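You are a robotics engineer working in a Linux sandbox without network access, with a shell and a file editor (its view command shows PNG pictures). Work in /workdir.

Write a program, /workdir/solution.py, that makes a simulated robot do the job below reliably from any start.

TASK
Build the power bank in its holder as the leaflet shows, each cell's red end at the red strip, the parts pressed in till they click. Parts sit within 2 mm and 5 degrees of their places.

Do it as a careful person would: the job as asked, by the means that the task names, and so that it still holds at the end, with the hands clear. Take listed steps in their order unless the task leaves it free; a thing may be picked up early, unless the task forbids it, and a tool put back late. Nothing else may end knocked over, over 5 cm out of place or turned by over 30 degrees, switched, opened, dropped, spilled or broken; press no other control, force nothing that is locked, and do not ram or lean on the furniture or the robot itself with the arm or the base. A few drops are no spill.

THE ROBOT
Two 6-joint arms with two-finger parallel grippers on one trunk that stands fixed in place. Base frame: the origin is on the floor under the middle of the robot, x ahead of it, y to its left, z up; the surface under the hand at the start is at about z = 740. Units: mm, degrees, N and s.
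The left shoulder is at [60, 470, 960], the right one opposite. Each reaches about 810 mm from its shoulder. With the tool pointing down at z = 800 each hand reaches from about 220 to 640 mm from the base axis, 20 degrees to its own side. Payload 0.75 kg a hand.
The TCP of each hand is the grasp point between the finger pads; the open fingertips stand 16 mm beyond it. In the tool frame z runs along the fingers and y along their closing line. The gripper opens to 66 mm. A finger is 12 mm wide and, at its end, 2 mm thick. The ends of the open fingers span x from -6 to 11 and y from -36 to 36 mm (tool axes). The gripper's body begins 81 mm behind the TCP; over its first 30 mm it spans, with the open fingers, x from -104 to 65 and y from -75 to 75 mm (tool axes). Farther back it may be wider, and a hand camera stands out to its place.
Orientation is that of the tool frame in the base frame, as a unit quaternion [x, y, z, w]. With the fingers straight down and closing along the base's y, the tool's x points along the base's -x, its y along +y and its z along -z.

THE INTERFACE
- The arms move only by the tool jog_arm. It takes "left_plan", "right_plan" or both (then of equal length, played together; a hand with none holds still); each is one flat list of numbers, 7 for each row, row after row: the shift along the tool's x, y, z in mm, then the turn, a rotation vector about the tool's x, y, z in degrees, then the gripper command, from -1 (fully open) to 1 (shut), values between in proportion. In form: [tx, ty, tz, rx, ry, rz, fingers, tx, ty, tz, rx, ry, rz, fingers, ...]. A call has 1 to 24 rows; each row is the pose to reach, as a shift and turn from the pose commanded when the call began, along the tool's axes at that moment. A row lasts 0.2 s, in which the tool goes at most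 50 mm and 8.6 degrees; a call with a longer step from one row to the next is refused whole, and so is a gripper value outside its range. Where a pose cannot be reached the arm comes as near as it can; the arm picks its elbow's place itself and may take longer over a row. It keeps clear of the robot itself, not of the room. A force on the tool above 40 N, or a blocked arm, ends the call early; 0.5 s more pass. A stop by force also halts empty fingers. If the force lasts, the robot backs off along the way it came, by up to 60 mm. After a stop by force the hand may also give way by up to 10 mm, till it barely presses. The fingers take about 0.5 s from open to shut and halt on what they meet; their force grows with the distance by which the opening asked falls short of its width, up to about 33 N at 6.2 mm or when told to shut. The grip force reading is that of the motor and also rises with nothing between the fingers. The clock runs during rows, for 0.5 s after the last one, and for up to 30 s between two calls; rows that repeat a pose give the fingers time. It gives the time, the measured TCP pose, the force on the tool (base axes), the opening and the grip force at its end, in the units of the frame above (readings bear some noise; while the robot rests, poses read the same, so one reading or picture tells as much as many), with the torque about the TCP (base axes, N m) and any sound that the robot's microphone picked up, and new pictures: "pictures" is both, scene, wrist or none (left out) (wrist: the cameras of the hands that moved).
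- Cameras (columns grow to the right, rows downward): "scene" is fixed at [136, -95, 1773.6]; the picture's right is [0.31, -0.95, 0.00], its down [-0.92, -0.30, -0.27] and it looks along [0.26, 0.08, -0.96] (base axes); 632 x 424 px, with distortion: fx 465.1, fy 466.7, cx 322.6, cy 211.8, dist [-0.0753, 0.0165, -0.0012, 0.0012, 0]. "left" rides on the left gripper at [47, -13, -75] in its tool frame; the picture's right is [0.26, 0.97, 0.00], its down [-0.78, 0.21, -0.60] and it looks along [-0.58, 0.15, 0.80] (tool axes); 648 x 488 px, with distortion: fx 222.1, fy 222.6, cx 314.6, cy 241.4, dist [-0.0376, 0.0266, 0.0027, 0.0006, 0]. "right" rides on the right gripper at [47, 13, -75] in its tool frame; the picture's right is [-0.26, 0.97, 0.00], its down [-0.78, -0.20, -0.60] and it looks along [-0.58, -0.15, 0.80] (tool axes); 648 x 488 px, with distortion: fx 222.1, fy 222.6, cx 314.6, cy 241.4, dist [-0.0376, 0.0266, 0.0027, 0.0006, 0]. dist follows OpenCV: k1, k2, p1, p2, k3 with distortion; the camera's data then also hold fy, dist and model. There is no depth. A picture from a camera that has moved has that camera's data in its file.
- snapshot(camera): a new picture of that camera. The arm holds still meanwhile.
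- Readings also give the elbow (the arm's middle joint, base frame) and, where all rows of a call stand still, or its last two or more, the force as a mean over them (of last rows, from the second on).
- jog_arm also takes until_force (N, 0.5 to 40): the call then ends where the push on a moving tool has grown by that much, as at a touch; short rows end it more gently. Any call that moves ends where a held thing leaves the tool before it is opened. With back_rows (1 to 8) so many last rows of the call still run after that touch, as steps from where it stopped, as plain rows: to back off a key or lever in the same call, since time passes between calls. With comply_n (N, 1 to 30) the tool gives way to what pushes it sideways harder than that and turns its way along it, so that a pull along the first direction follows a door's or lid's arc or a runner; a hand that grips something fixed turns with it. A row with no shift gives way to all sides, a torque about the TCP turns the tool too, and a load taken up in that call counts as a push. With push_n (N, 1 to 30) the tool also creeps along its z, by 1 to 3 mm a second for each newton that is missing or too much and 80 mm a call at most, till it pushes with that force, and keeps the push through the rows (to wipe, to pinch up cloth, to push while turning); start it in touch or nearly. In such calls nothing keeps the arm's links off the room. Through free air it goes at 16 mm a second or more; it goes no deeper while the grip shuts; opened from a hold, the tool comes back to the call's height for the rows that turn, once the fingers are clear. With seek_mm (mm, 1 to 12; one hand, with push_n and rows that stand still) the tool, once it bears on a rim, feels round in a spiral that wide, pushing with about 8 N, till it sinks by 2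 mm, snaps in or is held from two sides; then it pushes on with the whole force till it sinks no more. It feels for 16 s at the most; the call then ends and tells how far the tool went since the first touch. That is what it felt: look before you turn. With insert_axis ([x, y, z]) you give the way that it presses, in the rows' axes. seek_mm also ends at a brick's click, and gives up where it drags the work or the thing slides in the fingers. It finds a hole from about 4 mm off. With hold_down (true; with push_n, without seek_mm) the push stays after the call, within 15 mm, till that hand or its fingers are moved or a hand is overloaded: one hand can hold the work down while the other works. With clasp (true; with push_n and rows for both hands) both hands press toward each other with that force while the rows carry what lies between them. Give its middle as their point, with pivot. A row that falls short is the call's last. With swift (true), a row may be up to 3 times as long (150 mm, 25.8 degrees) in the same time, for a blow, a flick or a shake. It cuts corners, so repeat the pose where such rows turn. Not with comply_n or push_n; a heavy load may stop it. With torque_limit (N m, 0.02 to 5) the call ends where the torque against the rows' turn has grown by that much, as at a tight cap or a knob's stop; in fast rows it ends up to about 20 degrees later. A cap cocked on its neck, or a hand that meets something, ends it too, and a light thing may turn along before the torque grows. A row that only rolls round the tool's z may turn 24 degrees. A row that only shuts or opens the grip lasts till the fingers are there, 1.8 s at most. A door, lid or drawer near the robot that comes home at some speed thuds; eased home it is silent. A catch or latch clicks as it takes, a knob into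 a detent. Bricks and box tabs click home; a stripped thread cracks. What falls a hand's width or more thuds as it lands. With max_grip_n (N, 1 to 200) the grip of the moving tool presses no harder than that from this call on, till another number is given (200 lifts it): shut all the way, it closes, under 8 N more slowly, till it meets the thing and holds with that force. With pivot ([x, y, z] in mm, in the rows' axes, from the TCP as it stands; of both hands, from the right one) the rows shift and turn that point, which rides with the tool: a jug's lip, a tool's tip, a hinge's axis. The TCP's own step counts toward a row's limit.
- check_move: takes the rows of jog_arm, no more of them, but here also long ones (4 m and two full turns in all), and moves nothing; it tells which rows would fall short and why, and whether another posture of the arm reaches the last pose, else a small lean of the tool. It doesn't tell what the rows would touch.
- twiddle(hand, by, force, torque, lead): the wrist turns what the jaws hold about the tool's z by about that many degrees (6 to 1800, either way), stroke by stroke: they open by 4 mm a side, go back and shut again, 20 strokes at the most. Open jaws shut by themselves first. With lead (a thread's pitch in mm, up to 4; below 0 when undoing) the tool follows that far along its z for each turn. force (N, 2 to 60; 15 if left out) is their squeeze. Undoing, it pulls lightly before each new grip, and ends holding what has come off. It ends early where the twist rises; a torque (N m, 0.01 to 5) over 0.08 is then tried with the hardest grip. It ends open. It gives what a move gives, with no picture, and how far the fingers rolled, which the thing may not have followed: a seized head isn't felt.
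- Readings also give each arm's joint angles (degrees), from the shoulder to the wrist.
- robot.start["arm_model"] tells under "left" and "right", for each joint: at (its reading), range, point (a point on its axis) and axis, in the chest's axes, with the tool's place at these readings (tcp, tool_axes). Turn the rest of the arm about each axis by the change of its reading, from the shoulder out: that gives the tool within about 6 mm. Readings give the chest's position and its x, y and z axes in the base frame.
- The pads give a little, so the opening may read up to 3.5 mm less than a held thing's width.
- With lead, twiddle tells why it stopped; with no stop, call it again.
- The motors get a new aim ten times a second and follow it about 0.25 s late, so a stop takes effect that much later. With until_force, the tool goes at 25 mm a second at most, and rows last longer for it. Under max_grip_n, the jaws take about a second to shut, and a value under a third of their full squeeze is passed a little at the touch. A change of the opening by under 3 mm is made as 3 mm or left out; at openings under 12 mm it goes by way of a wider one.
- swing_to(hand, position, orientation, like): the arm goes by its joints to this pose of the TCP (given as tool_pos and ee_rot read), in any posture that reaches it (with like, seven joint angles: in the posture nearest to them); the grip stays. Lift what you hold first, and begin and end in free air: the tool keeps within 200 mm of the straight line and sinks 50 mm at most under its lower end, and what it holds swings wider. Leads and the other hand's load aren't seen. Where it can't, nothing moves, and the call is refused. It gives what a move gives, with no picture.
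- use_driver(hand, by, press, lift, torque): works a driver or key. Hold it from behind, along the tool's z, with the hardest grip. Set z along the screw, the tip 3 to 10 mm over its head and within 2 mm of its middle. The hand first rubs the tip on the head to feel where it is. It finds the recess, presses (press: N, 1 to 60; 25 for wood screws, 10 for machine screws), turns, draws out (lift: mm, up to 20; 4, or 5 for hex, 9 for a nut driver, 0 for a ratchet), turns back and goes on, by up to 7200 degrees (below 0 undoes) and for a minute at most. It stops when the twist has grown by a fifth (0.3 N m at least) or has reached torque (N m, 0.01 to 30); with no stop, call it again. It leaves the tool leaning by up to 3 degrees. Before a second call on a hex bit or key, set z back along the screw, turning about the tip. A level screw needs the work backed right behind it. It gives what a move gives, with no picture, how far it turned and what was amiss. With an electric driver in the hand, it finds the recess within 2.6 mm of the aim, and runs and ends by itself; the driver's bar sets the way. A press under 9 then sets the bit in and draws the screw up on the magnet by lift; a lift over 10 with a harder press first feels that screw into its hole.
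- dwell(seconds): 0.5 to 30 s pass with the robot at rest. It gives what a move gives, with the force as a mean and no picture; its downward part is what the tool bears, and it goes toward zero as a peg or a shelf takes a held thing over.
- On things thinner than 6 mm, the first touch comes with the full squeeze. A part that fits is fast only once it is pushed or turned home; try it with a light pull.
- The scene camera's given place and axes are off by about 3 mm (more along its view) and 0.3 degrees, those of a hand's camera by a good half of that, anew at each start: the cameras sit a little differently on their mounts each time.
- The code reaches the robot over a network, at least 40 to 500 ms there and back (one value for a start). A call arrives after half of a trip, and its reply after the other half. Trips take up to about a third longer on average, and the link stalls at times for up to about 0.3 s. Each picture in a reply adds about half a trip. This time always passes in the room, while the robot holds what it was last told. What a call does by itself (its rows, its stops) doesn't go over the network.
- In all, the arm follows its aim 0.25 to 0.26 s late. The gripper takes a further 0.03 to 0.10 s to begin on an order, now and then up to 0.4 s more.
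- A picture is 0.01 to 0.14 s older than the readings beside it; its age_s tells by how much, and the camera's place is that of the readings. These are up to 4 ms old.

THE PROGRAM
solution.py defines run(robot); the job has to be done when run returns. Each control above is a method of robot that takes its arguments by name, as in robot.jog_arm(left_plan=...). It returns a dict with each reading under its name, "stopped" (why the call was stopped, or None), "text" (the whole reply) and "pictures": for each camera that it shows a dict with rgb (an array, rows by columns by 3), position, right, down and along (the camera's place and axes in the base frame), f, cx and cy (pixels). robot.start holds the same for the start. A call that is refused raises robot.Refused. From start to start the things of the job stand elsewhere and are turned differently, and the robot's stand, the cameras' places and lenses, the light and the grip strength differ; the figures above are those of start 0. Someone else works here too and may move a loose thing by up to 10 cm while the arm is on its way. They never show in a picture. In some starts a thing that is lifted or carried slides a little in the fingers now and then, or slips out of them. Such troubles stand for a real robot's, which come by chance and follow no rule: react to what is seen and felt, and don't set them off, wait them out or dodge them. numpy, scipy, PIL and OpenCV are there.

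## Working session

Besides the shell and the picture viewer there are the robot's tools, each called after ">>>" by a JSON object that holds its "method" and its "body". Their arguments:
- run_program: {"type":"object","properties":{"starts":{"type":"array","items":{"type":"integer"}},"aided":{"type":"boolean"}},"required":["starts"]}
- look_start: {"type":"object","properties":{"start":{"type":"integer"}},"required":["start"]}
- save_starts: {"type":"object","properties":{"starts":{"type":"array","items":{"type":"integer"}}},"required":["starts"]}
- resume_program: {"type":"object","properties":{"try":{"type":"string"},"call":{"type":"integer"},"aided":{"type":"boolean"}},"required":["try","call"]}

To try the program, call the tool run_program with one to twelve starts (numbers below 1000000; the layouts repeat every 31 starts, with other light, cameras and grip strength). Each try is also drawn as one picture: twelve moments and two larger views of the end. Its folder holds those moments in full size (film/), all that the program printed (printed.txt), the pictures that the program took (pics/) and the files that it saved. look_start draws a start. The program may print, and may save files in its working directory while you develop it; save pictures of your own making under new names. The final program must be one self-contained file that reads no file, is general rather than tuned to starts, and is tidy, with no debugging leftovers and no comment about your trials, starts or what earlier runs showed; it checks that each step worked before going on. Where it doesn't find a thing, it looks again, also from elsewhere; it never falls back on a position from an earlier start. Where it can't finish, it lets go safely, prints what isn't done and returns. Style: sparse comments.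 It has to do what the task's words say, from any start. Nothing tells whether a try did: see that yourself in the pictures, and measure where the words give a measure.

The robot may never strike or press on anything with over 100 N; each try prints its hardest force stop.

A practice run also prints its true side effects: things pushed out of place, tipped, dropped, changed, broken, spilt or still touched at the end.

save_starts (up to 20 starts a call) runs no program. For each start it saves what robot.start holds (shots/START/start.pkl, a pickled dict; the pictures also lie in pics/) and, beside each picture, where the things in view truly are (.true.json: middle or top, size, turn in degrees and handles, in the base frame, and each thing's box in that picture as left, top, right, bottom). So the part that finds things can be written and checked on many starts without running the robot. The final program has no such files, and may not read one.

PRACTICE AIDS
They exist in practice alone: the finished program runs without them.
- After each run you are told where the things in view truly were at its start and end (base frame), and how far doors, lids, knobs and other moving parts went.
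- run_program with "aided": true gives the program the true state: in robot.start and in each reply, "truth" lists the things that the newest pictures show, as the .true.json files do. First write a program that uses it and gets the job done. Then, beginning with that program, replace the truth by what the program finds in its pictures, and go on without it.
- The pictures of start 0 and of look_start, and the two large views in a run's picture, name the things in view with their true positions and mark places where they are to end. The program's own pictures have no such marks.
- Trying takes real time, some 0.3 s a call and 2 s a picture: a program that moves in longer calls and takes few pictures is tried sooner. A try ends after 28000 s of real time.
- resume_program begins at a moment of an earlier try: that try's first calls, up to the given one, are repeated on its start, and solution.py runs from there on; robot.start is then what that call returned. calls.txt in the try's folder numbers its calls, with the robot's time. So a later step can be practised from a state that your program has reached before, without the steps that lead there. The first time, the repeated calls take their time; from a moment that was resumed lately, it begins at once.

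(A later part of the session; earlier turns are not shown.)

```bash
cd /workdir && cat src/c_vision.py
```

```text
# ---------------------------------------------------------------- fitting shapes to pictures

GAMMA = 2.2
CHROMA = np.array([[.58, .58, .58], [1.4, -1.4, 0], [.8, .8, -1.6]], np.float32)


def tones(rgb):
    """Lightness and the two parts of the hue, of which shade changes only the first."""
    return np.log(np.asarray(rgb, np.float32) + 8) @ (CHROMA.T / np.float32([1.74, 1.98, 1.96]))


def white_balance(rgb, gain):
    """The gains that give the mat its known colour, or the former ones where too little of it shows."""
    p = rgb[::4, ::4].reshape(-1, 3) * gain + 5
    mat = (p[:, 1] > 1.28 * p[:, 0]) & (np.abs(np.log(p[:, 2] / p[:, 1])) < 0.22) & (p[:, 1] > 50)
    return gain * MAT / (np.median(p[mat], 0) - 5) if mat.mean() > 0.08 else gain


class View:
    def __init__(self, picture, T=None, gain=np.ones(3), fingers=()):
        u, _, v = np.linalg.svd(np.c_[picture['right'], picture['down'], picture['along']])
        self.T = pose(picture['position'], u @ v) if T is None else T
        self.f = np.array([picture['f'], picture.get('fy', picture['f'])])
        self.centre = np.array([picture['cx'], picture['cy']])
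        self.dist = np.array(picture.get('dist', np.zeros(5)), float)
        self.gain = white_balance(picture['rgb'], gain)
        self.light = cv2.GaussianBlur(np.float32(picture['rgb'] * self.gain + 1) ** GAMMA, (0, 0), 0.6)
        self.rgb = self.light ** (1 / GAMMA)
        self.size = np.array(self.rgb.shape[1::-1])
        self.fingers, self.maps = list(fingers), {}
        self.depths = self.arm = self.q = None

    def tones(self):
        return np.moveaxis(tones(self.rgb), 2, 0)

    def likeness(self, colour):
        """How much each pixel looks like a colour, from 0 to 1."""
        if colour not in self.maps:
            (light, a, b), (own_light, own_a, own_b) = self.tones, tones(colour)
            vivid, own_vivid = np.hypot(a, b), np.hypot(own_a, own_b)
            grey = np.exp(-0.5 * (vivid / 0.16) ** 2)
            if colour == MIRROR:
                like = 1 - np.maximum(self.likeness(YELLOW), self.likeness(MINT))
            elif colour == WHITE:
                pale, reach = self.likeness(PALE), (int(60 * self.f[0] / (self.T[2, 3] - TABLE)) + 3,) * 2
                around = (cv2.blur(pale * light, reach) + 0.1 * tones(PALE)[0]) / (cv2.blur(pale, reach) + 0.1)
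                bare = cv2.resize(cv2.erode(np.uint8(self.depths > 1e4), np.ones((3, 3))), tuple(self.size))
                like = grey * np.clip(np.where(bare, (light - own_light + 1) * 1.5, (light - around - 0.02) * 9), 0, 1)
            elif own_vivid < 0.2:
                like = grey * np.exp(-0.5 * ((light - own_light) / 0.4) ** 2)
            else:
                off = np.arctan2(b * own_a - a * own_b, a * own_a + b * own_b)
                like = np.exp(-0.5 * (off / max(0.21, 0.11 / own_vivid)) ** 2) * np.clip(vivid / own_vivid * 3 - 0.6, 0, 1)
            self.maps[colour] = like.astype(np.float32)
        return self.maps[colour]

    def rays(self, pixels):
        K = np.array([[self.f[0], 0, self.centre[0]], [0, self.f[1], self.centre[1]], [0, 0, 1]])
        return cv2.undistortPoints(np.asarray(pixels, float).reshape(-1, 1, 2), K, self.dist)[:, 0]

    def cover(self, bodies):
        """Makes a coarse picture of how far off the fingers and the given bodies are."""
        grid = np.stack(np.meshgrid(*(np.arange(2, n, 4) for n in self.size)), -1)
        self.depths = self.cast(bodies + self.fingers, self.rays(grid))[0].reshape(grid.shape[:2])
        self.maps.pop(WHITE, None)

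    def pixels(self, n):
        x, y = n[..., 0], n[..., 1]
        r = np.minimum(x * x + y * y, 9)
        k1, k2, p1, p2, k3, fx, fy, cx, cy = np.r_[self.dist, self.f, self.centre].tolist()
        g = 1 + r * (k1 + r * (k2 + r * k3)) + 2 * p1 * y + 2 * p2 * x
        return np.stack([(x * g + p2 * r) * fx + cx, (y * g + p1 * r) * fy + cy], -1)

    def project(self, points):
        c = apply(inv(self.T), points)
        return self.pixels(c[..., :2] / np.maximum(c[..., 2:], 1e-3))

    def inside(self, pixels, margin=3):
        x, y, (width, height) = pixels[..., 0], pixels[..., 1], self.size.tolist()
        return (x > margin) & (x < width - 1 - margin) & (y > margin) & (y < height - 1 - margin)

    def on_level(self, pixels, z):
        n = self.rays(pixels)
        d = np.c_[n, np.ones(len(n))] @ self.T[:3, :3].T
        return self.T[:3, 3] + d * ((z - self.T[2, 3]) / np.minimum(d[:, 2], -1e-6))[:, None]

    def cast(self, bodies, n):
        """Depth, body, solid and expected colour along rays given in normalised picture coordinates."""
        depth, hit = np.full(len(n), 1e5), np.full((len(n), 2), -1)
        colour = np.tile(np.multiply(MAT, 0.85), (len(n), 1))
        x, y = n.T.copy()
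        for b, body in enumerate(bodies):
            shape, M = body.shape, inv(body.T) @ self.T
            c = apply(inv(M), shape.points)
            p = c[:, :2] / np.maximum(c[:, 2:], 1e-3)
            low, high = np.minimum.reduceat(p, shape.first), np.maximum.reduceat(p, shape.first)
            near = np.flatnonzero(((n >= low.min(0)) & (n <= high.max(0))).all(1))
            if not len(near) or c[:, 2].max() < 1:
                continue
            rays, xs, ys = np.c_[n[near], np.ones(len(near))] @ M[:3, :3].T, x[near], y[near]
            for k, solid in enumerate(shape.solids):
                i = np.flatnonzero((xs >= low[k, 0]) & (xs <= high[k, 0]) & (ys >= low[k, 1]) & (ys <= high[k, 1]))
                if not len(i):
                    continue
                slope = rays[i] @ solid.normals.T + 1e-12
                t = -(solid.normals @ M[:3, 3] + solid.offsets) / slope
                entry = np.where(slope < 0, t, -1e9)
                face, t0 = entry.argmax(1), entry.max(1)
                ok = (t0 > 0) & (t0 < np.where(slope > 0, t, 1e9).min(1)) & (t0 < depth[near[i]])
                i = near[i[ok]]
                depth[i], hit[i] = t0[ok], (b, k)
                colour[i] = np.outer(0.7 + 0.3 * np.clip(solid.normals[face[ok]] @ body.T[2, :3], -0.5, 1), solid.colour)
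        return depth, hit, colour

    def edge_points(self, bodies, limit):
        """Visible points on the edges of the fitted bodies."""
        found = []
        for b, body in enumerate(bodies):
            if not body.fitted:
                continue
            s, M = body.shape, inv(self.T) @ body.T
            eye = inv(M)[:3, 3] - s.a
            f1, f2 = (eye * s.n1).sum(1) > 0, (eye * s.n2).sum(1) > 0
            A, B = apply(M, s.a), apply(M, s.b)
            e = np.flatnonzero(((f1 != f2) | (f1 & s.sharp)) & (A[:, 2] > 12) & (B[:, 2] > 12))
            pa, pb = A[e, :2] / A[e, 2:], B[e, :2] / B[e, 2:]
            keep = self.inside(self.pixels((pa + pb) / 2), -10)
            e, along = e[keep], (pb - pa)[keep]
            total = np.r_[0, np.cumsum(norm(along) * self.f[0])]
            step = max(1.5, total[-1] / limit)
            at = np.arange(step / 2, total[-1], step)
            i = np.searchsorted(total, at) - 1
            u, e = (at - total[i]) / (total[i + 1] - total[i]), e[i]
            found.append(np.c_[A[e] + (B[e] - A[e]) * u[:, None], unit(along[i])[:, ::-1] * (-1, 1),
                               np.full(len(e), b), s.owner[e], e, u, np.full(len(e), step)])
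        found = np.vstack(found)
        c, normal, own = found[:, :3], found[:, 3:5], found[:, 5:7]
        n = c[:, :2] / c[:, 2:]
        rays = n + np.array([-0.3, 0.3, -2.5, 2.5])[:, None, None] * normal / self.f[0]
        depth, hit, colour = (a.reshape(4, len(n), *a.shape[1:]) for a in self.cast(bodies, rays.reshape(-1, 2)))
        hidden = ((depth < c[:, 2] - 2.5) & (hit[..., 0] != own[:, 0])).any(0)
        step = (colour[1] - colour[0]) @ CHROMA.T
        keep = self.inside(self.pixels(n)) & (hit[:2] == own).all(2).any(0) & ~hidden & (norm(step) > 14)
        return dict(c=c[keep], n=n[keep], normal=normal[keep], step=step[keep], body=own[keep, 0].astype(int),
                    edge=found[keep, 7].astype(int), u=found[keep, 8], length=found[keep, 9])

    def crossings(self, e, reach):
        """For each edge point, the likeliest places of its colour step along the normal, and their quality."""
        pitch = 0.5 if reach < 10 else 1.0
        k = np.arange(-reach - 2 * pitch, reach + 2.5 * pitch, pitch)
        tangent = e['normal'][:, None, ::-1] * (-1, 1)
        profile = 0
        for side in (-0.8, 0.8):
            at = self.pixels(e['n'][:, None] + (k[:, None] * e['normal'][:, None] + side * tangent) / self.f[0])
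            profile = profile + cv2.remap(self.light if reach < 5 else self.rgb, at.astype(np.float32), None, cv2.INTER_CUBIC,
                                          borderMode=cv2.BORDER_REPLICATE) / 2
        if reach < 5:  # blur spreads light, so only there does an edge keep its place
            profile = profile * np.maximum(profile.mean(1, keepdims=True), 1) ** (1 / GAMMA - 1) / GAMMA
        profile = profile @ CHROMA.T
        trust = np.ones_like(e['step'])
        trust[:, 0] = 1 / np.hypot(1, norm(e['step'][:, 1:]) / 35)  # where the hue changes, lightness tells little
        step, slope = e['step'] * trust, (profile[:, 2:] - profile[:, :-2]) / (2 * pitch) * trust[:, None]
        g = (slope * unit(step)[:, None]).sum(2)
        left, mid, right = g[:, :-2], g[:, 1:-1], g[:, 2:]
        cosine = mid / (norm(slope[:, 1:-1]) + 1)
        strength = np.maximum(mid, 0) / (0.06 * norm(step)[:, None] + 1.5)
        quality = np.where((mid >= left) & (mid > right), np.maximum(cosine, 0) ** 4 * strength ** 2 / (1 + strength ** 2), 0)
        place = k[2:-2] + pitch * 0.5 * (left - right) / np.minimum(left - 2 * mid + right, -1e-6)
        best = np.argsort(-quality, axis=1)[:, :2 if reach < 5 else 4]
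        return np.clip(np.take_along_axis(place, best, 1), -99, 99), np.take_along_axis(quality, best, 1)


def freedom(movers, about, shifts, turns):
    """How far views or bodies may move together: one standard deviation along and round each vector."""
    shifts, turns = (np.eye(3) * v if np.ndim(v) < 2 else np.reshape(v, (-1, 3)) for v in (shifts, turns))
    rows = [np.r_[v, 0, 0, 0] for v in shifts if norm(v)]
    rows += [np.r_[np.cross(about, w), w] for w in np.radians(turns) if norm(w)]
    return movers, np.array(rows).T


def settle(J, place, quality, weight, theta, delta, widths):
    """Robust least squares for each row of delta, with the matches weighted anew at each width."""
    outer = (J[:, :, None] * J[:, None]).reshape(len(J), -1)
    for width in widths:
        w = quality * np.exp(-0.5 * ((place - (delta @ J.T)[..., None]) / width) ** 2)
        total = w.sum(2)
        gain = weight / (total + 0.15) / max(width, 0.8) ** 2
        H = ((gain * total) @ outer).reshape(len(delta), len(theta), -1) + np.eye(len(theta))
        delta = np.linalg.solve(H, ((gain * (w * place).sum(2)) @ J - theta)[..., None])[..., 0]
    score = np.log1p(total / 0.15) @ weight - 0.5 * ((theta + delta) ** 2).sum(1)
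    best = score.argmax()
    return delta[best], H[best], score[best]


class Fit:
    """Moves views and bodies within their freedoms till the bodies' edges lie on those in the pictures."""

    def __init__(self, scenes, freedoms, reaches=(16, 6, 3), limit=700):
        count = sum(basis.shape[1] for _, basis in freedoms) + 1  # the last lets small things look larger or smaller
        self.maps, column = {}, 0
        for movers, basis in freedoms:
            for mover in movers:
                self.maps.setdefault(mover, np.zeros((6, count)))[:, column:column + basis.shape[1]] = basis
            column += basis.shape[1]
        start = {mover: mover.T for mover in self.maps}
        self.theta, self.H, self.score = np.zeros(count), np.eye(count), 0
        for body in (b for _, bodies in scenes for b in bodies):
            body.support = body.seen = 0
        for reach in reaches:
            self.matches = [m for view, bodies in scenes if (m := self.match(view, bodies, reach, limit))]
            if not self.matches:
                return
            J, place, quality, weight = (np.concatenate([m[key] for m in self.matches])
                                         for key in ('J', 'place', 'quality', 'weight'))
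            if reach > 8:
                i = np.arange(0, len(J), len(J) // 350 + 1)
                data = J[i], place[i], quality[i], weight[i] * len(J) / len(i), self.theta
                delta, _, _ = settle(*data, self.guesses(*data, reach), np.linspace(reach / 5, 1.2, 7))
            else:
                delta, self.H, self.score = settle(J, place, quality, weight, self.theta, np.zeros((1, count)),
                                                   np.linspace(reach / 3, reach / 5, 5))
            self.theta = np.r_[(self.theta + delta)[:-1], 0]
            for mover, M in self.maps.items():
                mover.T = screw(M @ self.theta) @ start[mover]
        for m in self.matches:
            m['miss'] = m['place'] - (m['J'] @ delta)[:, None]
            m['good'] = (m['quality'] * (np.abs(m['miss']) < 1.2)).max(1) > 0.25
            for b, body in enumerate(m['bodies']):
                body.seen += m['length'][m['body'] == b].sum()
                body.support += m['length'][(m['body'] == b) & m['good']].sum()

    def match(self, view, bodies, reach, limit):
        bodies = bodies + view.fingers
        e = view.edge_points(bodies, limit)
        if not len(e['c']):
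            return None
        e['place'], e['quality'] = view.crossings(e, reach)
        pull = np.c_[e['normal'], -(e['normal'] * e['n']).sum(1)] * view.f[0] / e['c'][:, 2:] @ view.T[:3, :3].T
        points = apply(view.T, e['c'])
        rate = np.c_[pull, np.cross(points, pull)]
        still = np.zeros((6, len(self.theta)))
        e['J'] = np.zeros((len(rate), len(self.theta)))
        for b, body in enumerate(bodies):
            i = e['body'] == b
            e['J'][i] = rate[i] @ (self.maps.get(body, still) - self.maps.get(view, still))
            e['J'][i, -1] = 0.03 * ((points[i] - body.middle) * pull[i]).sum(1) * (body.shape.radius < 20)
        e['weight'] = np.minimum(e['length'], 6) / 4 * np.minimum(norm(e['step']) / 70, 1)
        return dict(e, view=view, bodies=bodies, pull=pull)

    @staticmethod
    def guesses(J, place, quality, weight, theta, reach):
        draws = np.random.default_rng(0).normal(size=(2500, len(theta))) * np.linspace(0, 1.3, 2500)[:, None] ** 0.3
        k = np.arange(-reach - 6, reach + 7)
        table = (quality[:, None] * np.exp(-0.5 * ((place[:, None] - k[:, None]) / (reach / 6)) ** 2)).sum(2)
        bins = np.clip(np.rint(draws @ J.T).astype(int) - k[0], 0, len(k) - 1)
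        score = np.log1p(table / 0.15)[np.arange(len(J)), bins] @ weight - 0.5 * ((theta + draws) ** 2).sum(1)
        return draws[np.r_[0, np.argsort(-score)[:24]]]

    def doubt(self, mover, point, other=None):
        """Covariance of the shift at a point and of the turn in degrees, of one mover against another."""
        M = self.maps.get(mover, 0) - self.maps.get(other, 0)
        M = np.r_[M[:3] + np.cross(M[3:].T, point).T, np.degrees(M[3:])]
        return M @ np.linalg.solve(self.H, M.T)


def share(body):
    """The part of a body's visible edges that the last fit found."""
    return body.support / (body.seen + 10)


class Marks:
    """Points on a shape with their colours, and points round its outline that should not have its main colour."""

    def __init__(self, shape, main, count, margin):
        rng, rows = np.random.default_rng(0), []
        self.colours = list(dict.fromkeys([main] + [s.colour for s in shape.solids]))
        corners = [s.points[s.hull.simplices] for s in shape.solids]
        areas = [norm(np.cross(c[:, 1] - c[:, 0], c[:, 2] - c[:, 0])) for c in corners]
        density = 6000 / sum(a.sum() for a in areas)
        for s, c, area in zip(shape.solids, corners, areas):
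            i = rng.choice(len(c), int(area.sum() * density), p=area / area.sum())
            points, normals = (rng.dirichlet(np.ones(3), len(i))[..., None] * c[i]).sum(1), s.hull.equations[i, :3]
            rows.append(np.c_[points, normals, np.full(len(i), self.colours.index(s.colour))][shape.distances(points + 0.03 * normals) > 0])
        rows = rng.permutation(np.vstack(rows))
        shares = np.bincount(rows[:, 6].astype(int)) ** 0.6
        rows = np.vstack([rows[rows[:, 6] == k][:int(count * part / shares.sum() + 0.5)] for k, part in enumerate(shares)])
        self.normals, self.colour = rows[:, 3:6], rows[:, 6].astype(int)
        half, ring = (shape.high - shape.low) / 2, []
        for (k, along), a, b in itertools.product(enumerate(np.eye(3)), SIDES, SIDES):
            n1, n2, n = a * np.roll(along, 1), b * np.roll(along, 2), int(count / 10 * half[k] ** 0.5 / (half ** 0.5).sum() + 0.8)
            ring += [np.r_[shape.middle + (n1 + n2) * (half + margin) + along * half * u, n1, n2]
                     for u in np.linspace(-1, 1, 2 * n + 1)[1::2]]
        self.ring, self.points = np.array(ring), np.vstack([rows[:, :3], np.array(ring)[:, :3]])

    def agreement(self, poses, views):
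        """How well each pose agrees with the views' colours, up to 1, and how much of the shape they show."""
        count = len(self.normals)
        group = np.eye(3)[np.r_[self.colour > 0, np.full(len(self.ring), 2)]]
        colour, hits, shown = np.r_[self.colour, np.zeros(len(self.ring), int)], *np.zeros((2, len(poses), 3))
        for view in views:
            like = np.array([view.likeness(c) for c in self.colours])
            M = (inv(view.T) @ poses).astype(np.float32)
            near = np.flatnonzero((M[:, 2, 3] > 15) & (np.abs(M[:, :2, 3]) < 1.7 * M[:, 2:3, 3]).all(1))
            for i in np.array_split(near, len(near) // 500 + 1):
                c = np.float32(self.points) @ M[i, :3, :3].swapaxes(1, 2) + M[i, None, :3, 3]
                at = view.pixels(c[..., :2] / np.maximum(c[..., 2:], 1))
                x, y = (np.clip(at[..., k] + 0.5, 0, int(view.size[k]) - 3).astype(int) for k in range(2))
                free = view.inside(at) & (c[..., 2] < view.depths[y // 4, x // 4] + group @ (4, 4, 25))
                eye = -(M[i, None, :3, 3] @ M[i, :3, :3])[:, 0]
                facing = np.maximum(eye @ self.normals.T - (self.points[:count] * self.normals).sum(1), 0)
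                outline = (eye @ self.ring[:, 3:6].T > 0) != (eye @ self.ring[:, 6:].T > 0)
                weight = np.hstack([w / (w.sum(1, keepdims=True) + 1e-6) for w in (facing, outline)]) * free * view.f[0] / norm(eye)[:, None]
                hits[i] += (weight * like[colour, y, x]) @ group
                shown[i] += weight @ group
        main, other, around = ((hits + (0, 0.014, 0.05)) / (shown + (0.12, 0.02, 0.1))).T
        return main * (0.6 + 0.5 * other) - around, shown[:, :2].sum(1)
```

```bash
cd /workdir && cat src/d_arm.py src/e_parts.py
```

```text
# ---------------------------------------------------------------- the arms

UPPER, KINK, FORE, HAND = 305.85, 11.227, 300.0, 199.8
MOUNTS = {'left': pose((47.08, -12.48, -75.46), turn((-31.173, -23.963, 72.406))),
          'right': pose((46.97, 12.46, -76.13), turn((-25.712, -33.354, 100.766)))}
LOWEST, HIGHEST = np.array([-120, -60, 28, -110, 10, -168]), np.array([120, 67.5, 160, 110, 118, 168])
STIFFNESS = np.array([0.75, 4.6, 3.96, 1.36, 0.65, 0.18])  # N m for each degree
PLAY = np.array([0.28, 0.78, 0.5, 0.18, 0.22, 0.35])  # degrees by which friction holds each joint back
ERROR_SIZES = np.r_[1, 1.5, 1.5, 3, 3, 3, 1e-3, 0.15, 0.3, 0.5, 0.7, 1e-3, 1, 1, 1.5, 0.3, 0.3, 0.3]
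TIP = np.array([2.75, 0, 16])
OPEN = 66.0


class Setback(Exception):
    """A step did not work and has to be tried anew."""


class GiveUp(Exception):
    """The job cannot go on."""


def spin(axis, degrees):
    c, s = np.cos(np.radians(degrees)), np.sin(np.radians(degrees))
    i, j = (axis + 1) % 3, (axis + 2) % 3
    R = np.zeros(np.shape(degrees) + (3, 3))
    R[..., axis, axis], R[..., i, i], R[..., j, j], R[..., j, i], R[..., i, j] = 1, c, c, s, -s
    return R


def linkage(shoulder, q):
    """A point on each joint's axis, the axes and the tool's pose, for one or many rows of joint angles."""
    q = np.moveaxis(np.asarray(q, float), -1, 0)
    waist = spin(2, q[0])
    elbow = shoulder + UPPER * (waist @ spin(1, q[1] + KINK))[..., 2]
    fore = waist @ spin(1, q[1] + q[2]) @ spin(2, q[3])
    wrist = elbow + FORE * fore[..., 2]
    T = np.zeros(q.shape[1:] + (4, 4))
    T[..., :3, :3] = fore @ spin(1, q[4]) @ spin(2, q[5])
    T[..., :3, 3], T[..., 3, 3] = wrist + HAND * T[..., :3, 2], 1
    points = np.stack(np.broadcast_arrays(shoulder, shoulder, elbow, wrist, wrist, wrist), -2)
    axes = np.stack([waist[..., 2], waist[..., 1], waist[..., 1], fore[..., 2], fore[..., 1], T[..., :3, 2]], -2)
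    return points, axes, T


def angles(shoulder, T):
    """The joint angles for one or many poses of the tool; beyond its reach the arm is straight."""
    w = T[..., :3, 3] - HAND * T[..., :3, 2] - shoulder
    d = norm(w)
    waist, slope = np.degrees(np.arctan2(w[..., 1], w[..., 0])), np.degrees(np.arccos(w[..., 2] / d))
    upper = slope - np.degrees(np.arccos(np.clip((UPPER ** 2 + d * d - FORE ** 2) / (2 * UPPER * d), -1, 1)))
    fore = slope + np.degrees(np.arccos(np.clip((FORE ** 2 + d * d - UPPER ** 2) / (2 * FORE * d), -1, 1)))
    M = np.swapaxes(spin(2, waist) @ spin(1, fore), -1, -2) @ T[..., :3, :3]
    wrist = np.degrees([np.arctan2(M[..., 1, 2], M[..., 0, 2]), np.arccos(np.clip(M[..., 2, 2], -1, 1)),
                        np.arctan2(M[..., 2, 1], -M[..., 2, 0])])
    return np.stack([waist, upper - KINK, fore - upper + KINK, *wrist], -1)


def weight_torques(points, axes, T):
    elbow, wrist = points[..., 2, :], points[..., 3, :]
    masses = ((0.8, (points[..., 0, :] + elbow) / 2, 1), (0.75, (elbow + wrist) / 2, 2), (1.0, T[..., :3, :] @ (15, 0, -120, 1), 5))
    return sum((np.cross(at[..., None, :] - points, -0.0098 * kg * Z) * axes).sum(-1) * (np.arange(6) <= last)
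               for kg, at, last in masses)


class Arm:
    """One arm: where it truly is, and how far its aim must lead for its soft, sticky joints to follow."""

    def __init__(self, robot, side):
        self.robot, self.side = robot, side
        self.sign = 1 if side == 'left' else -1
        self.shoulder = np.array([60, 470 * self.sign, 960.0])
        self.mount, self.error = MOUNTS[side], np.zeros(len(ERROR_SIZES))
        self.local = np.eye(4)  # what a close look adds to the calibration, good till the arm travels on
        self.play = np.c_[np.zeros(6), PLAY]
        self.play_doubt = np.tile(np.diag([0.3, 0.12]) ** 2, (6, 1, 1))
        self.clicked, self.ways, self.push = False, np.zeros(6), np.zeros(3)
        self.read(robot.start)
        self.aim, self.grip, self.gain = self.q - self.sag(self.q), OPEN, np.ones(3)
        self.held = self.hold = self.width = None

    def read(self, reply):
        self.reply, self.opening = reply, reply[self.side + '_opening']
        self.listen(reply)
        q = np.delete(np.array(reply[self.side + '_joint angles'], float), 2) * (-self.sign, 1, 1, -self.sign, 1, -self.sign)
        points, axes, T = linkage(self.shoulder, q)
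        R = Rotation.from_quat(reply[self.side + '_ee_rot']).as_matrix()
        J = np.r_[np.radians(np.cross(axes, T[:3, 3] - points).T), 1.5 * axes.T, 1.5 * np.eye(6)]
        miss = np.r_[reply[self.side + '_tool_pos'] - T[:3, 3], 1.5 * turn_of(R @ T[:3, :3].T), np.zeros(6)]
        self.q = q + np.linalg.lstsq(J, miss, rcond=None)[0]

    def listen(self, reply):
        self.clicked |= any(sound in str(reply.get('heard')) for sound in ('snap', 'click'))

    def tool_at(self, q, error=None):
        e = self.error if error is None else error
        bent = q + e[:6] + e[6:12] * weight_torques(*linkage(self.shoulder, q))
        return self.local @ linkage(self.shoulder, bent)[2] @ pose(e[12:15])

    def camera_at(self, q, error=None):
        e = self.error if error is None else error
        return self.tool_at(q, e) @ turned(self.mount, e[15:], TIP)

    def joints_for(self, T):
        q = angles(self.shoulder, inv(self.local) @ T @ pose(-self.error[12:15])) - self.error[:6]
        return q - self.error[6:12] * weight_torques(*linkage(self.shoulder, q))

    @property
    def tool(self):
        return self.tool_at(self.q)

    @property
    def tip(self):
        return apply(self.tool, TIP)

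    def sag(self, q):
        weight = (0, 0.145, 0, 0, 0.5, 0) * weight_torques(*linkage(self.shoulder, q))
        return self.play[:, 0] + (0, -0.05, 0.5, 0, 0.05, 0) + weight - self.give(q, self.push)

    def give(self, q, force, at=TIP):
        """How far the joints' aims must lead for a point of the tool to push with a force."""
        points, axes, T = linkage(self.shoulder, q)
        return (np.cross(apply(T, at)[..., None, :] - points, np.asarray(force)[..., None, :] / 1000) * axes).sum(-1) / STIFFNESS

    def leads(self, path):
        """The aims that take the joints along a path, and the way each joint goes last."""
        path = np.vstack([self.q, path])
        ways = np.clip(np.diff(path, axis=0) / 0.02, -1, 1)
        ways = np.vstack([ways[0], ways])
        return path - self.sag(path) + ways * self.play[:, 1], ways[-1]

    def learn(self, before):
        """Takes in how far each joint fell short of its aim in a free move."""
        travel, ways = np.abs(self.q - before), self.ways
        drift = 0.03 + 0.008 * min(travel[:5].sum(), 25)
        miss = self.q - self.aim - self.sag(self.q) + ways * self.play[:, 1]
        noise = 0.09 + np.array([0, 0.03, 0.07, 0, 0.04, 0]) / np.tan(np.radians(np.clip(self.q[2] - KINK, 10, 90))) ** 2
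        for j in range(6):
            P = self.play_doubt[j] = self.play_doubt[j] + np.diag([drift, drift / 10]) ** 2
            h = np.array([1, -ways[j]])
            if abs(ways[j]) == 1 and travel[j] > 0.1:
                gain = P @ h / (h @ P @ h + noise[j] ** 2)
                self.play[j] += gain * np.clip(miss[j], -1, 1)
                self.play_doubt[j] = P - np.outer(gain, h @ P)
        self.play[:, 1] = np.clip(self.play[:, 1], 0.03, 1.3)

    def line(self, T, step=10, start=None):
        """Joint angles along the straight way of the tool to a pose, slower toward the end."""
        start = self.tool if start is None else start
        far, angle = gap(start, T)
        u = np.linspace(0, 1, int(max(far / step, angle / 5)) + 3)[1:]
        return self.joints_for(np.array([blend(start, T, v) for v in 1 - (1 - u) ** 1.5]))

    def swing(self, aim):
        """Sets the aim outright, which rows cannot do."""
        T = linkage(self.shoulder, aim)[2]
        like = np.insert(aim * (-self.sign, 1, 1, -self.sign, 1, -self.sign), 2, 0)
        try:
            reply = self.robot.swing_to(hand=self.side, position=T[:3, 3].tolist(), like=like.tolist(),
                                        orientation=Rotation.from_matrix(T[:3, :3]).as_quat().tolist())
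        except self.robot.Refused:
            return send({self: aim})
        self.read(reply)
        self.aim = self.q if reply['stopped'] else aim
        return reply


def hand(T, opening, fitted=False):
    """The two fingers and the gripper's body."""
    return [Body(shape, T @ pose(Y * side * np.clip(opening, 0, OPEN) / 2), fitted) for shape, side in zip(FINGERS, SIDES)] + \
           [Body(PALM, T, False)]


def send(aims, pictures='none'):
    """Plays rows of joint aims for one arm or both, cut up so that the robot accepts them."""
    arms = list(aims)
    robot = arms[0].robot
    rows = np.stack([np.vstack([arm.aim, aims[arm]]) for arm in arms], 1)
    rows[1:] += np.maximum(KINK + 15.5 - rows[1:, :, 2:3], 0) * (0, -0.5, 1, 0, -0.5, 0)  # a straighter elbow is refused
    poses = [linkage(arm.shoulder, rows[:, k])[2] for k, arm in enumerate(arms)]
    steps = np.max([[max(np.divide(gap(A, B), (44, 7.8))) for A, B in zip(P, P[1:])] for P in poses], 0)
    steps = np.maximum(steps, np.abs(np.diff(rows, axis=0)).max((1, 2)) / 12)
    rows = np.vstack([np.linspace(a, b, int(n) + 2)[1:] for a, b, n in zip(rows, rows[1:], steps)])
    for start in range(0, len(rows), 24):
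        now, plans = rows[start:start + 24], {}
        for k, arm in enumerate(arms):
            relative = inv(linkage(arm.shoulder, arm.aim)[2]) @ linkage(arm.shoulder, now[:, k])[2]
            fingers = np.full(len(now), 1 - 2 * np.clip(arm.grip / OPEN, 0, 1))
            plans[arm.side + '_plan'] = np.c_[relative[:, :3, 3], turn_of(relative), fingers].ravel().tolist()
        try:
            reply = robot.jog_arm(**plans, pictures=pictures if start + 24 >= len(rows) else 'none')
        except robot.Refused as refusal:
            raise Setback(refusal)
        cut = reply['stopped'] or next((key for key in reply if 'out of reach' in key), None)
        for k, arm in enumerate(arms):
            arm.read(reply)
            arm.aim = arm.q if cut else now[-1, k]
        if cut:
            raise Setback(cut)
    return reply


def move(paths, pictures='none', free=True, wait=1):
    """Takes arms along their joint paths."""
    before, aims = {arm: arm.q for arm in paths}, {}
    rows = max(len(np.reshape(path, (-1, 6))) for path in paths.values()) + 1 + wait
    for arm, path in paths.items():
        lead, arm.ways = arm.leads(np.reshape(path, (-1, 6)))
        aims[arm] = np.vstack([lead] + [lead[-1]] * (rows - len(lead)))
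    reply = send(aims, pictures)
    for arm in paths if free else []:
        arm.learn(before[arm])
    return reply


# ---------------------------------------------------------------- the parts: their places and the ways to hold them

def grasps(close, width, tips, tilts, rise=5, cost=0.0):
    """Tool poses in a part's frame that pinch along an axis, tilted about it, with their widths and costs."""
    found = []
    for tip, tilt, flip in itertools.product(np.reshape(tips, (-1, 3)), tilts, SIDES):
        z = turn(close * tilt) @ -Z
        R = np.c_[np.cross(close * flip, z), close * flip, z]
        found.append((pose(tip + Z * rise * abs(np.sin(np.radians(tilt))) - R @ TIP, R), width, cost + abs(tip[0]) / 60))
    return found


def small_grasps(close, width, height):
    tilts = [0, 12, 24, 36, 42, 48, 54, 66, 78, 90, 102, 114, 126, 138, 156, 180]
    return [g for sign in SIDES for tilt in tilts[sign < 0:]
            for g in grasps(close, width, Z * height + turn(close * sign * tilt) @ Z * 1.2 * (tilt > 20), [sign * tilt], 0)]


TILTS = np.arange(-48, 49, 8)
UPRIGHT, ON_FACE, ON_SIDE, UPSIDE_DOWN = (pose(rotation=turn(v)) for v in (0 * X, 90 * X, 90 * Y, 180 * X))
STRIP_GRIPS = -56, -44, -30, -15, 0, 15, 30, 44, 56
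HALF_TURN = [UPRIGHT, flat(0, 0, 0, 180)]


class Kind:
    """A sort of thing: how it looks and may lie, the turns that leave it the same, and the ways to hold it."""

    def __init__(self, name, colour, lies=(UPRIGHT,), symmetries=(UPRIGHT,), grips=(), rests=0, drop=1, entry=1.7, count=1, turn=180):
        self.name, self.shape, self.entry, self.count, self.turn = name, SHAPES[name], entry, count, turn
        self.step = np.clip(np.sort(self.shape.high - self.shape.low)[1] / 4, 3, 14)
        self.marks, self.sketch = Marks(self.shape, colour, 140, 1.5 + self.step / 3), Marks(self.shape, colour, 30, 1.5 + self.step)
        self.lies, self.symmetries, self.rests, self.drop = np.array(lies), np.array(symmetries), lies[:rests], drop
        self.grips, self.widths, self.costs = (np.array([g[k] for g in grips]) for k in range(3))
        self.axis, self.thin = {'cell': X, 'button': Z}.get(name), bool(self.shape.high[1] < 2)
        self.nose, self.small = 8 * (name == 'cell'), bool(self.shape.radius < 20)

    def likes(self, T, other):
        """The pose that looks the same as T and is turned least from another."""
        options = T @ self.symmetries
        if self.axis is not None:
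            options = [S @ pose(rotation=turn(self.axis * twist_about(inv(S) @ other, self.axis))) for S in options]
        return min(options, key=lambda S: gap(S, other)[1])


def twist_about(T, axis):
    q = Rotation.from_matrix(T[:3, :3]).as_quat()
    return wrap(2 * np.degrees(np.arctan2(q[:3] @ axis, q[3])))


def plate(name, colour, thickness, places):
    return Kind(name, colour, (UPRIGHT, ON_FACE), HALF_TURN, grasps(Y, thickness, [(x, 0, 10.5) for x in places], TILTS), drop=3, entry=9, turn=90)


KINDS = {kind.name: kind for kind in (
    Kind('holder', AMBER, turn=30), Kind('long tray', PALE, turn=45), Kind('short tray', PALE, turn=60), Kind('lid', STEEL),
    Kind('cell', MINT, symmetries=[pose(rotation=turn(X * a)) for a in (0, -10, 10, -20, 20, -30, 30)],
         grips=grasps(Y, 18, [(x, 0, -3) for x in (-24, -12, 0, 12, 24)], TILTS, 4), rests=1, drop=10, entry=16, count=6),
    Kind('charger', GREEN, grips=grasps(X, 34.1, (0, -7.5, 5), TILTS), rests=1),
    plate('red strip', RED, 2, STRIP_GRIPS), plate('white strip', WHITE, 2, STRIP_GRIPS),
    plate('guard', BLUE, 3, (-23, -12, 0, 12, 23)),
    Kind('torch', YELLOW, (UPRIGHT, ON_SIDE, ON_FACE, UPSIDE_DOWN), HALF_TURN, small_grasps(X, 10, 7) + small_grasps(Y, 12, 7), 3),
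    Kind('button', ORANGE, (UPRIGHT, ON_FACE),
         [flat(0, 0, 0, yaw) @ end for yaw in range(0, 360, 15) for end in (UPRIGHT, shifted(UPSIDE_DOWN, 17 * Z))], small_grasps(X, 9, 8.5), 2),
    Kind('gauge', WHITE, (UPRIGHT, ON_FACE, ON_SIDE, UPSIDE_DOWN), HALF_TURN, small_grasps(X, 26, 8) + small_grasps(Y, 11, 8), 2))}
LEVELS = {SHAPES['long tray']: [6], SHAPES['short tray']: [6, 15], SHAPES['lid']: [13], SHAPES['shell']: [FLOOR, 26]}
RACKS = {'charger': ('short tray', flat(45, -47.5, 15, -4)), 'guard': ('short tray', flat(73.5, 35.7, 6, 90)),
         'red strip': ('long tray', flat(118, 0, 6, 90)), 'white strip': ('long tray', flat(72, 0, 6, 90))}
TRAYS = SHAPES['long tray'], SHAPES['short tray']
BOARD = flat(0, POCKET, FLOOR + 0.5, 0)
STEPS = [('charger', BOARD)] + [(name, BOARD @ flat(*SOCKETS[name][:2], 2.5, 0)) for name in ('torch', 'gauge', 'button')] + \
        [('guard', flat(0, SLOT, FLOOR, 0)), ('red strip', flat(34.1, 20.7, FLOOR, 90)), ('white strip', flat(-34.1, 20.7, FLOOR, 90))] + \
        [('cell', flat(0, y, FLOOR + 9, 0)) for y in BAYS[::-1]] + [('lid', flat(0, 0, 25.9, 0))]


class Part(Body):
    def __init__(self, name, T):
        super().__init__(SHAPES[name], T)
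        self.name, self.kind, self.symmetries = name, KINDS[name], KINDS[name].symmetries
        self.seated, self.score, self.failures = False, 0, 0

    @property
    def foot(self):
        return apply(self.T, self.shape.points)[:, 2].min()


def resting(shape, T, level):
    """The pose raised or lowered till the shape stands on a level."""
    return shifted(T, Z * (level - apply(T, shape.points)[:, 2].min()))


def levelled(part):
    """The pose of a small part set square on the face that it nearly lies on."""
    axis = max(part.T[:3, :3].T if part.kind.axis is None else [part.T[:3, :3] @ part.kind.axis], key=lambda v: abs(v[2]))
    square = Z * np.sign(axis[2]) if abs(axis[2]) > 0.55 else axis * (1, 1, 0)
    return turned(part.T, unit(np.cross(axis, square)) * angle_between(axis, square), part.middle)


# ---------------------------------------------------------------- finding things in pictures

def borne(points, supports, level):
    """Which of the points have something right under them at a level, and room above."""
    def distances(z):
        p = np.c_[points, np.full(len(points), z)]
        return np.min([np.full(len(p), z - TABLE)] + [b.shape.distances(apply(inv(b.T), p)) for b in supports], 0)
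    return (distances(level) < 3) & (distances(level + 3) > -2)


def levels_of(supports):
    return {TABLE} | {round(b.T[2, 3] + h) for b in supports for h in LEVELS.get(b.shape, [])}


def lowered(part, view, level):
    """The part's pose moved along the line of sight till it stands on a level."""
    ray = part.middle - view.T[:3, 3]
    return shifted(part.T, ray / ray[2] * (level - part.foot))


def candidates(kind, lies, views, supports, region, limit):
    """Rough poses at which a thing's colours agree with the views, the best first."""
    shape, marks, step, poses = kind.shape, kind.marks, kind.step, []
    yaws = np.linspace(-180, 180, int(np.clip(6 * shape.radius / step, 12, 60)), endpoint=False)
    turns = np.array([flat(0, 0, 0, yaw) for yaw in yaws if abs(yaw) <= kind.turn])
    pixels = [np.argwhere(v.likeness(marks.colours[0])[::2, ::2] > 0.5)[:, ::-1] * 2 for v in views]
    levels = levels_of([] if shape in TRAYS else supports)
    for lie, level, stand in itertools.product(lies, levels, (0, 20) if kind.name == 'lid' else (0,)):
        T = resting(shape, lie, level + stand)
        middle = apply(T, shape.middle)
        seeds = np.vstack([np.zeros((0, 3))] + [v.on_level(p, middle[2]) for v, p in zip(views, pixels) if len(p)])
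        seeds = np.rint(seeds[region(seeds), :2] / step).astype(int)
        votes = np.zeros((512, 512), np.float32)
        np.add.at(votes, tuple(seeds.T + 200), 1)
        votes = cv2.blur(votes, (9, 9) if kind.name == 'holder' else (3, 3))
        seeds = np.argwhere(votes > 0.15)
        seeds = (seeds[np.argsort(-votes[tuple(seeds.T)])] - 200) * step
        seeds = seeds[borne(seeds, supports, level)][:1500]
        found = np.tile(turns @ shifted(T, -middle * (1, 1, 0)), (len(seeds), 1, 1, 1))
        found[..., :2, 3] += seeds[:, None]
        poses.append(found.reshape(-1, 4, 4))
    poses, rng = np.concatenate(poses), np.random.default_rng(0)
    for body, u in itertools.product(supports, (-0.7, 0, 0.7)):
        spine = apply(inv(body.T), apply(poses, shape.middle + X * u * shape.high[0]))
        near = np.flatnonzero(((spine > body.shape.low - 5) & (spine < body.shape.high + 5)).all(1))
        poses = np.delete(poses, near[body.shape.distances(spine[near]) < min(shape.high - shape.middle) - 5], 0)
    for pattern in (kind.sketch, marks):
        poses = poses[np.argsort(-pattern.agreement(poses, views)[0])[:1500]]
    poses = distinct(kind, poses, 3 * limit + 6)
    for size in (0.7, 0.5, 0.35, 0.2) if len(poses) else ():
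        steps = rng.normal(size=(50, 4)) * size * (step, step, 2.5, yaws[1] - yaws[0]) * (np.arange(50) > 0)[:, None]
        slides = rng.normal(size=50) * size * shape.high[0] / 7 * (np.arange(50) % 2)
        tried = np.array([[shifted(turned(T, Z * s[3], apply(T, shape.middle)), s[:3] + T[:3, 0] * (1, 1, 0) * slide)
                           for s, slide in zip(steps, slides)] for T in poses])
        score = marks.agreement(tried.reshape(-1, 4, 4), views)[0].reshape(len(poses), -1)
        poses = tried[np.arange(len(poses)), score.argmax(1)][np.argsort(-score.max(1))]
    return distinct(kind, poses, limit)


def distinct(kind, poses, limit):
    """The first of the poses that differ from one another."""
    kept = []
    while len(poses) and len(kept) < limit:
        kept.append(poses[0])
        near = norm(apply(poses, kind.shape.middle) - apply(poses[0], kind.shape.middle)) < max(6, kind.shape.radius / 3)
        same = (poses[0] @ kind.symmetries)[:, None, :3, :3]
        alike = (poses[:, :3, :3] * same).sum((2, 3)).max(0) > 1 + 2 * np.cos(np.radians(30))
        poses = poses[~(near & alike)]
    return np.array(kept)


def refine(part, views, others, size=3.0, reaches=(10, 5, 3), gripping=False):
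    """Fits a lying thing in several views, as the last of them sees it, and gives it a score."""
    lean = size / 2 if gripping else 2 * size if part.shape.radius < 70 else size / 4
    if part.kind.small:  # its lean cannot be told well enough from pictures
        part.T, lean = levelled(part), 0
    shifts, axes = size, np.diag([lean, lean, min(3 * size, 60 * size / part.shape.radius)])
    if gripping and part.kind.thin:  # edge-on, little but its heading and its place across can be told
        shifts, axes = part.T[:3, :3].T * [[size / 8], [size], [size / 8]], part.T[None, :3, 2] * size / 2
    if part.kind.axis is not None:
        along = part.T[:3, :3] @ part.kind.axis
        axes = (axes - np.outer(axes @ along, along)).round(6)
    for body in others:
        body.fitted = False
    part.fitted = True
    seeing = [v for v in views if part.kind.marks.agreement(part.T[None], [v])[1][0] > 0.15]
    starts = [v.T for v in seeing]
    Fit([(v, [part] + others) for v in seeing],
        [freedom([part], part.middle, shifts, axes)] + [freedom([v], v.T[:3, 3], 0.002 * norm(v.T[:3, 3] - part.middle), 0.1) for v in seeing], reaches, 250)
    weights = (0.3, 0.8) if part.name == 'white strip' else (1, 0.5)  # in shade it has the colour of its tray
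    part.score = np.dot(weights, (part.kind.marks.agreement(part.T[None], views)[0][0], share(part)))
    if seeing:
        part.T = starts[-1] @ inv(seeing[-1].T) @ part.T
    for view, T in zip(seeing, starts):
        view.T = T
    if part.kind.thin and part.T[2, 2] > 0.95:  # a slight lean is hard to see, and the fingers take it out
        part.T = turned(part.T, -part.T[:3, 0] * np.degrees(np.arcsin(part.T[2, 1])), apply(part.T, 13 * Z))


def search(name, views, others, region, wanted=1, lies=None, hints=()):
    """The likeliest places of a kind of thing, fitted and scored, the best first."""
    kind = KINDS[name]
    for view in views if region or hints else ():
        view.cover(others)
    rough = candidates(kind, kind.lies if lies is None else lies, views, others, region, wanted + 2) if region else []
    found = [Part(name, T) for T in [*hints, *rough]]
    for k, part in enumerate(found):
        refine(part, views, others)
        part.score += 0.2 * (k < len(hints))
    return sorted((p for p in found if p.score > 0.5 + 0.2 * kind.small and share(p) > (0.55 if name == 'white strip' else 0.25)), key=lambda p: -p.score)
```

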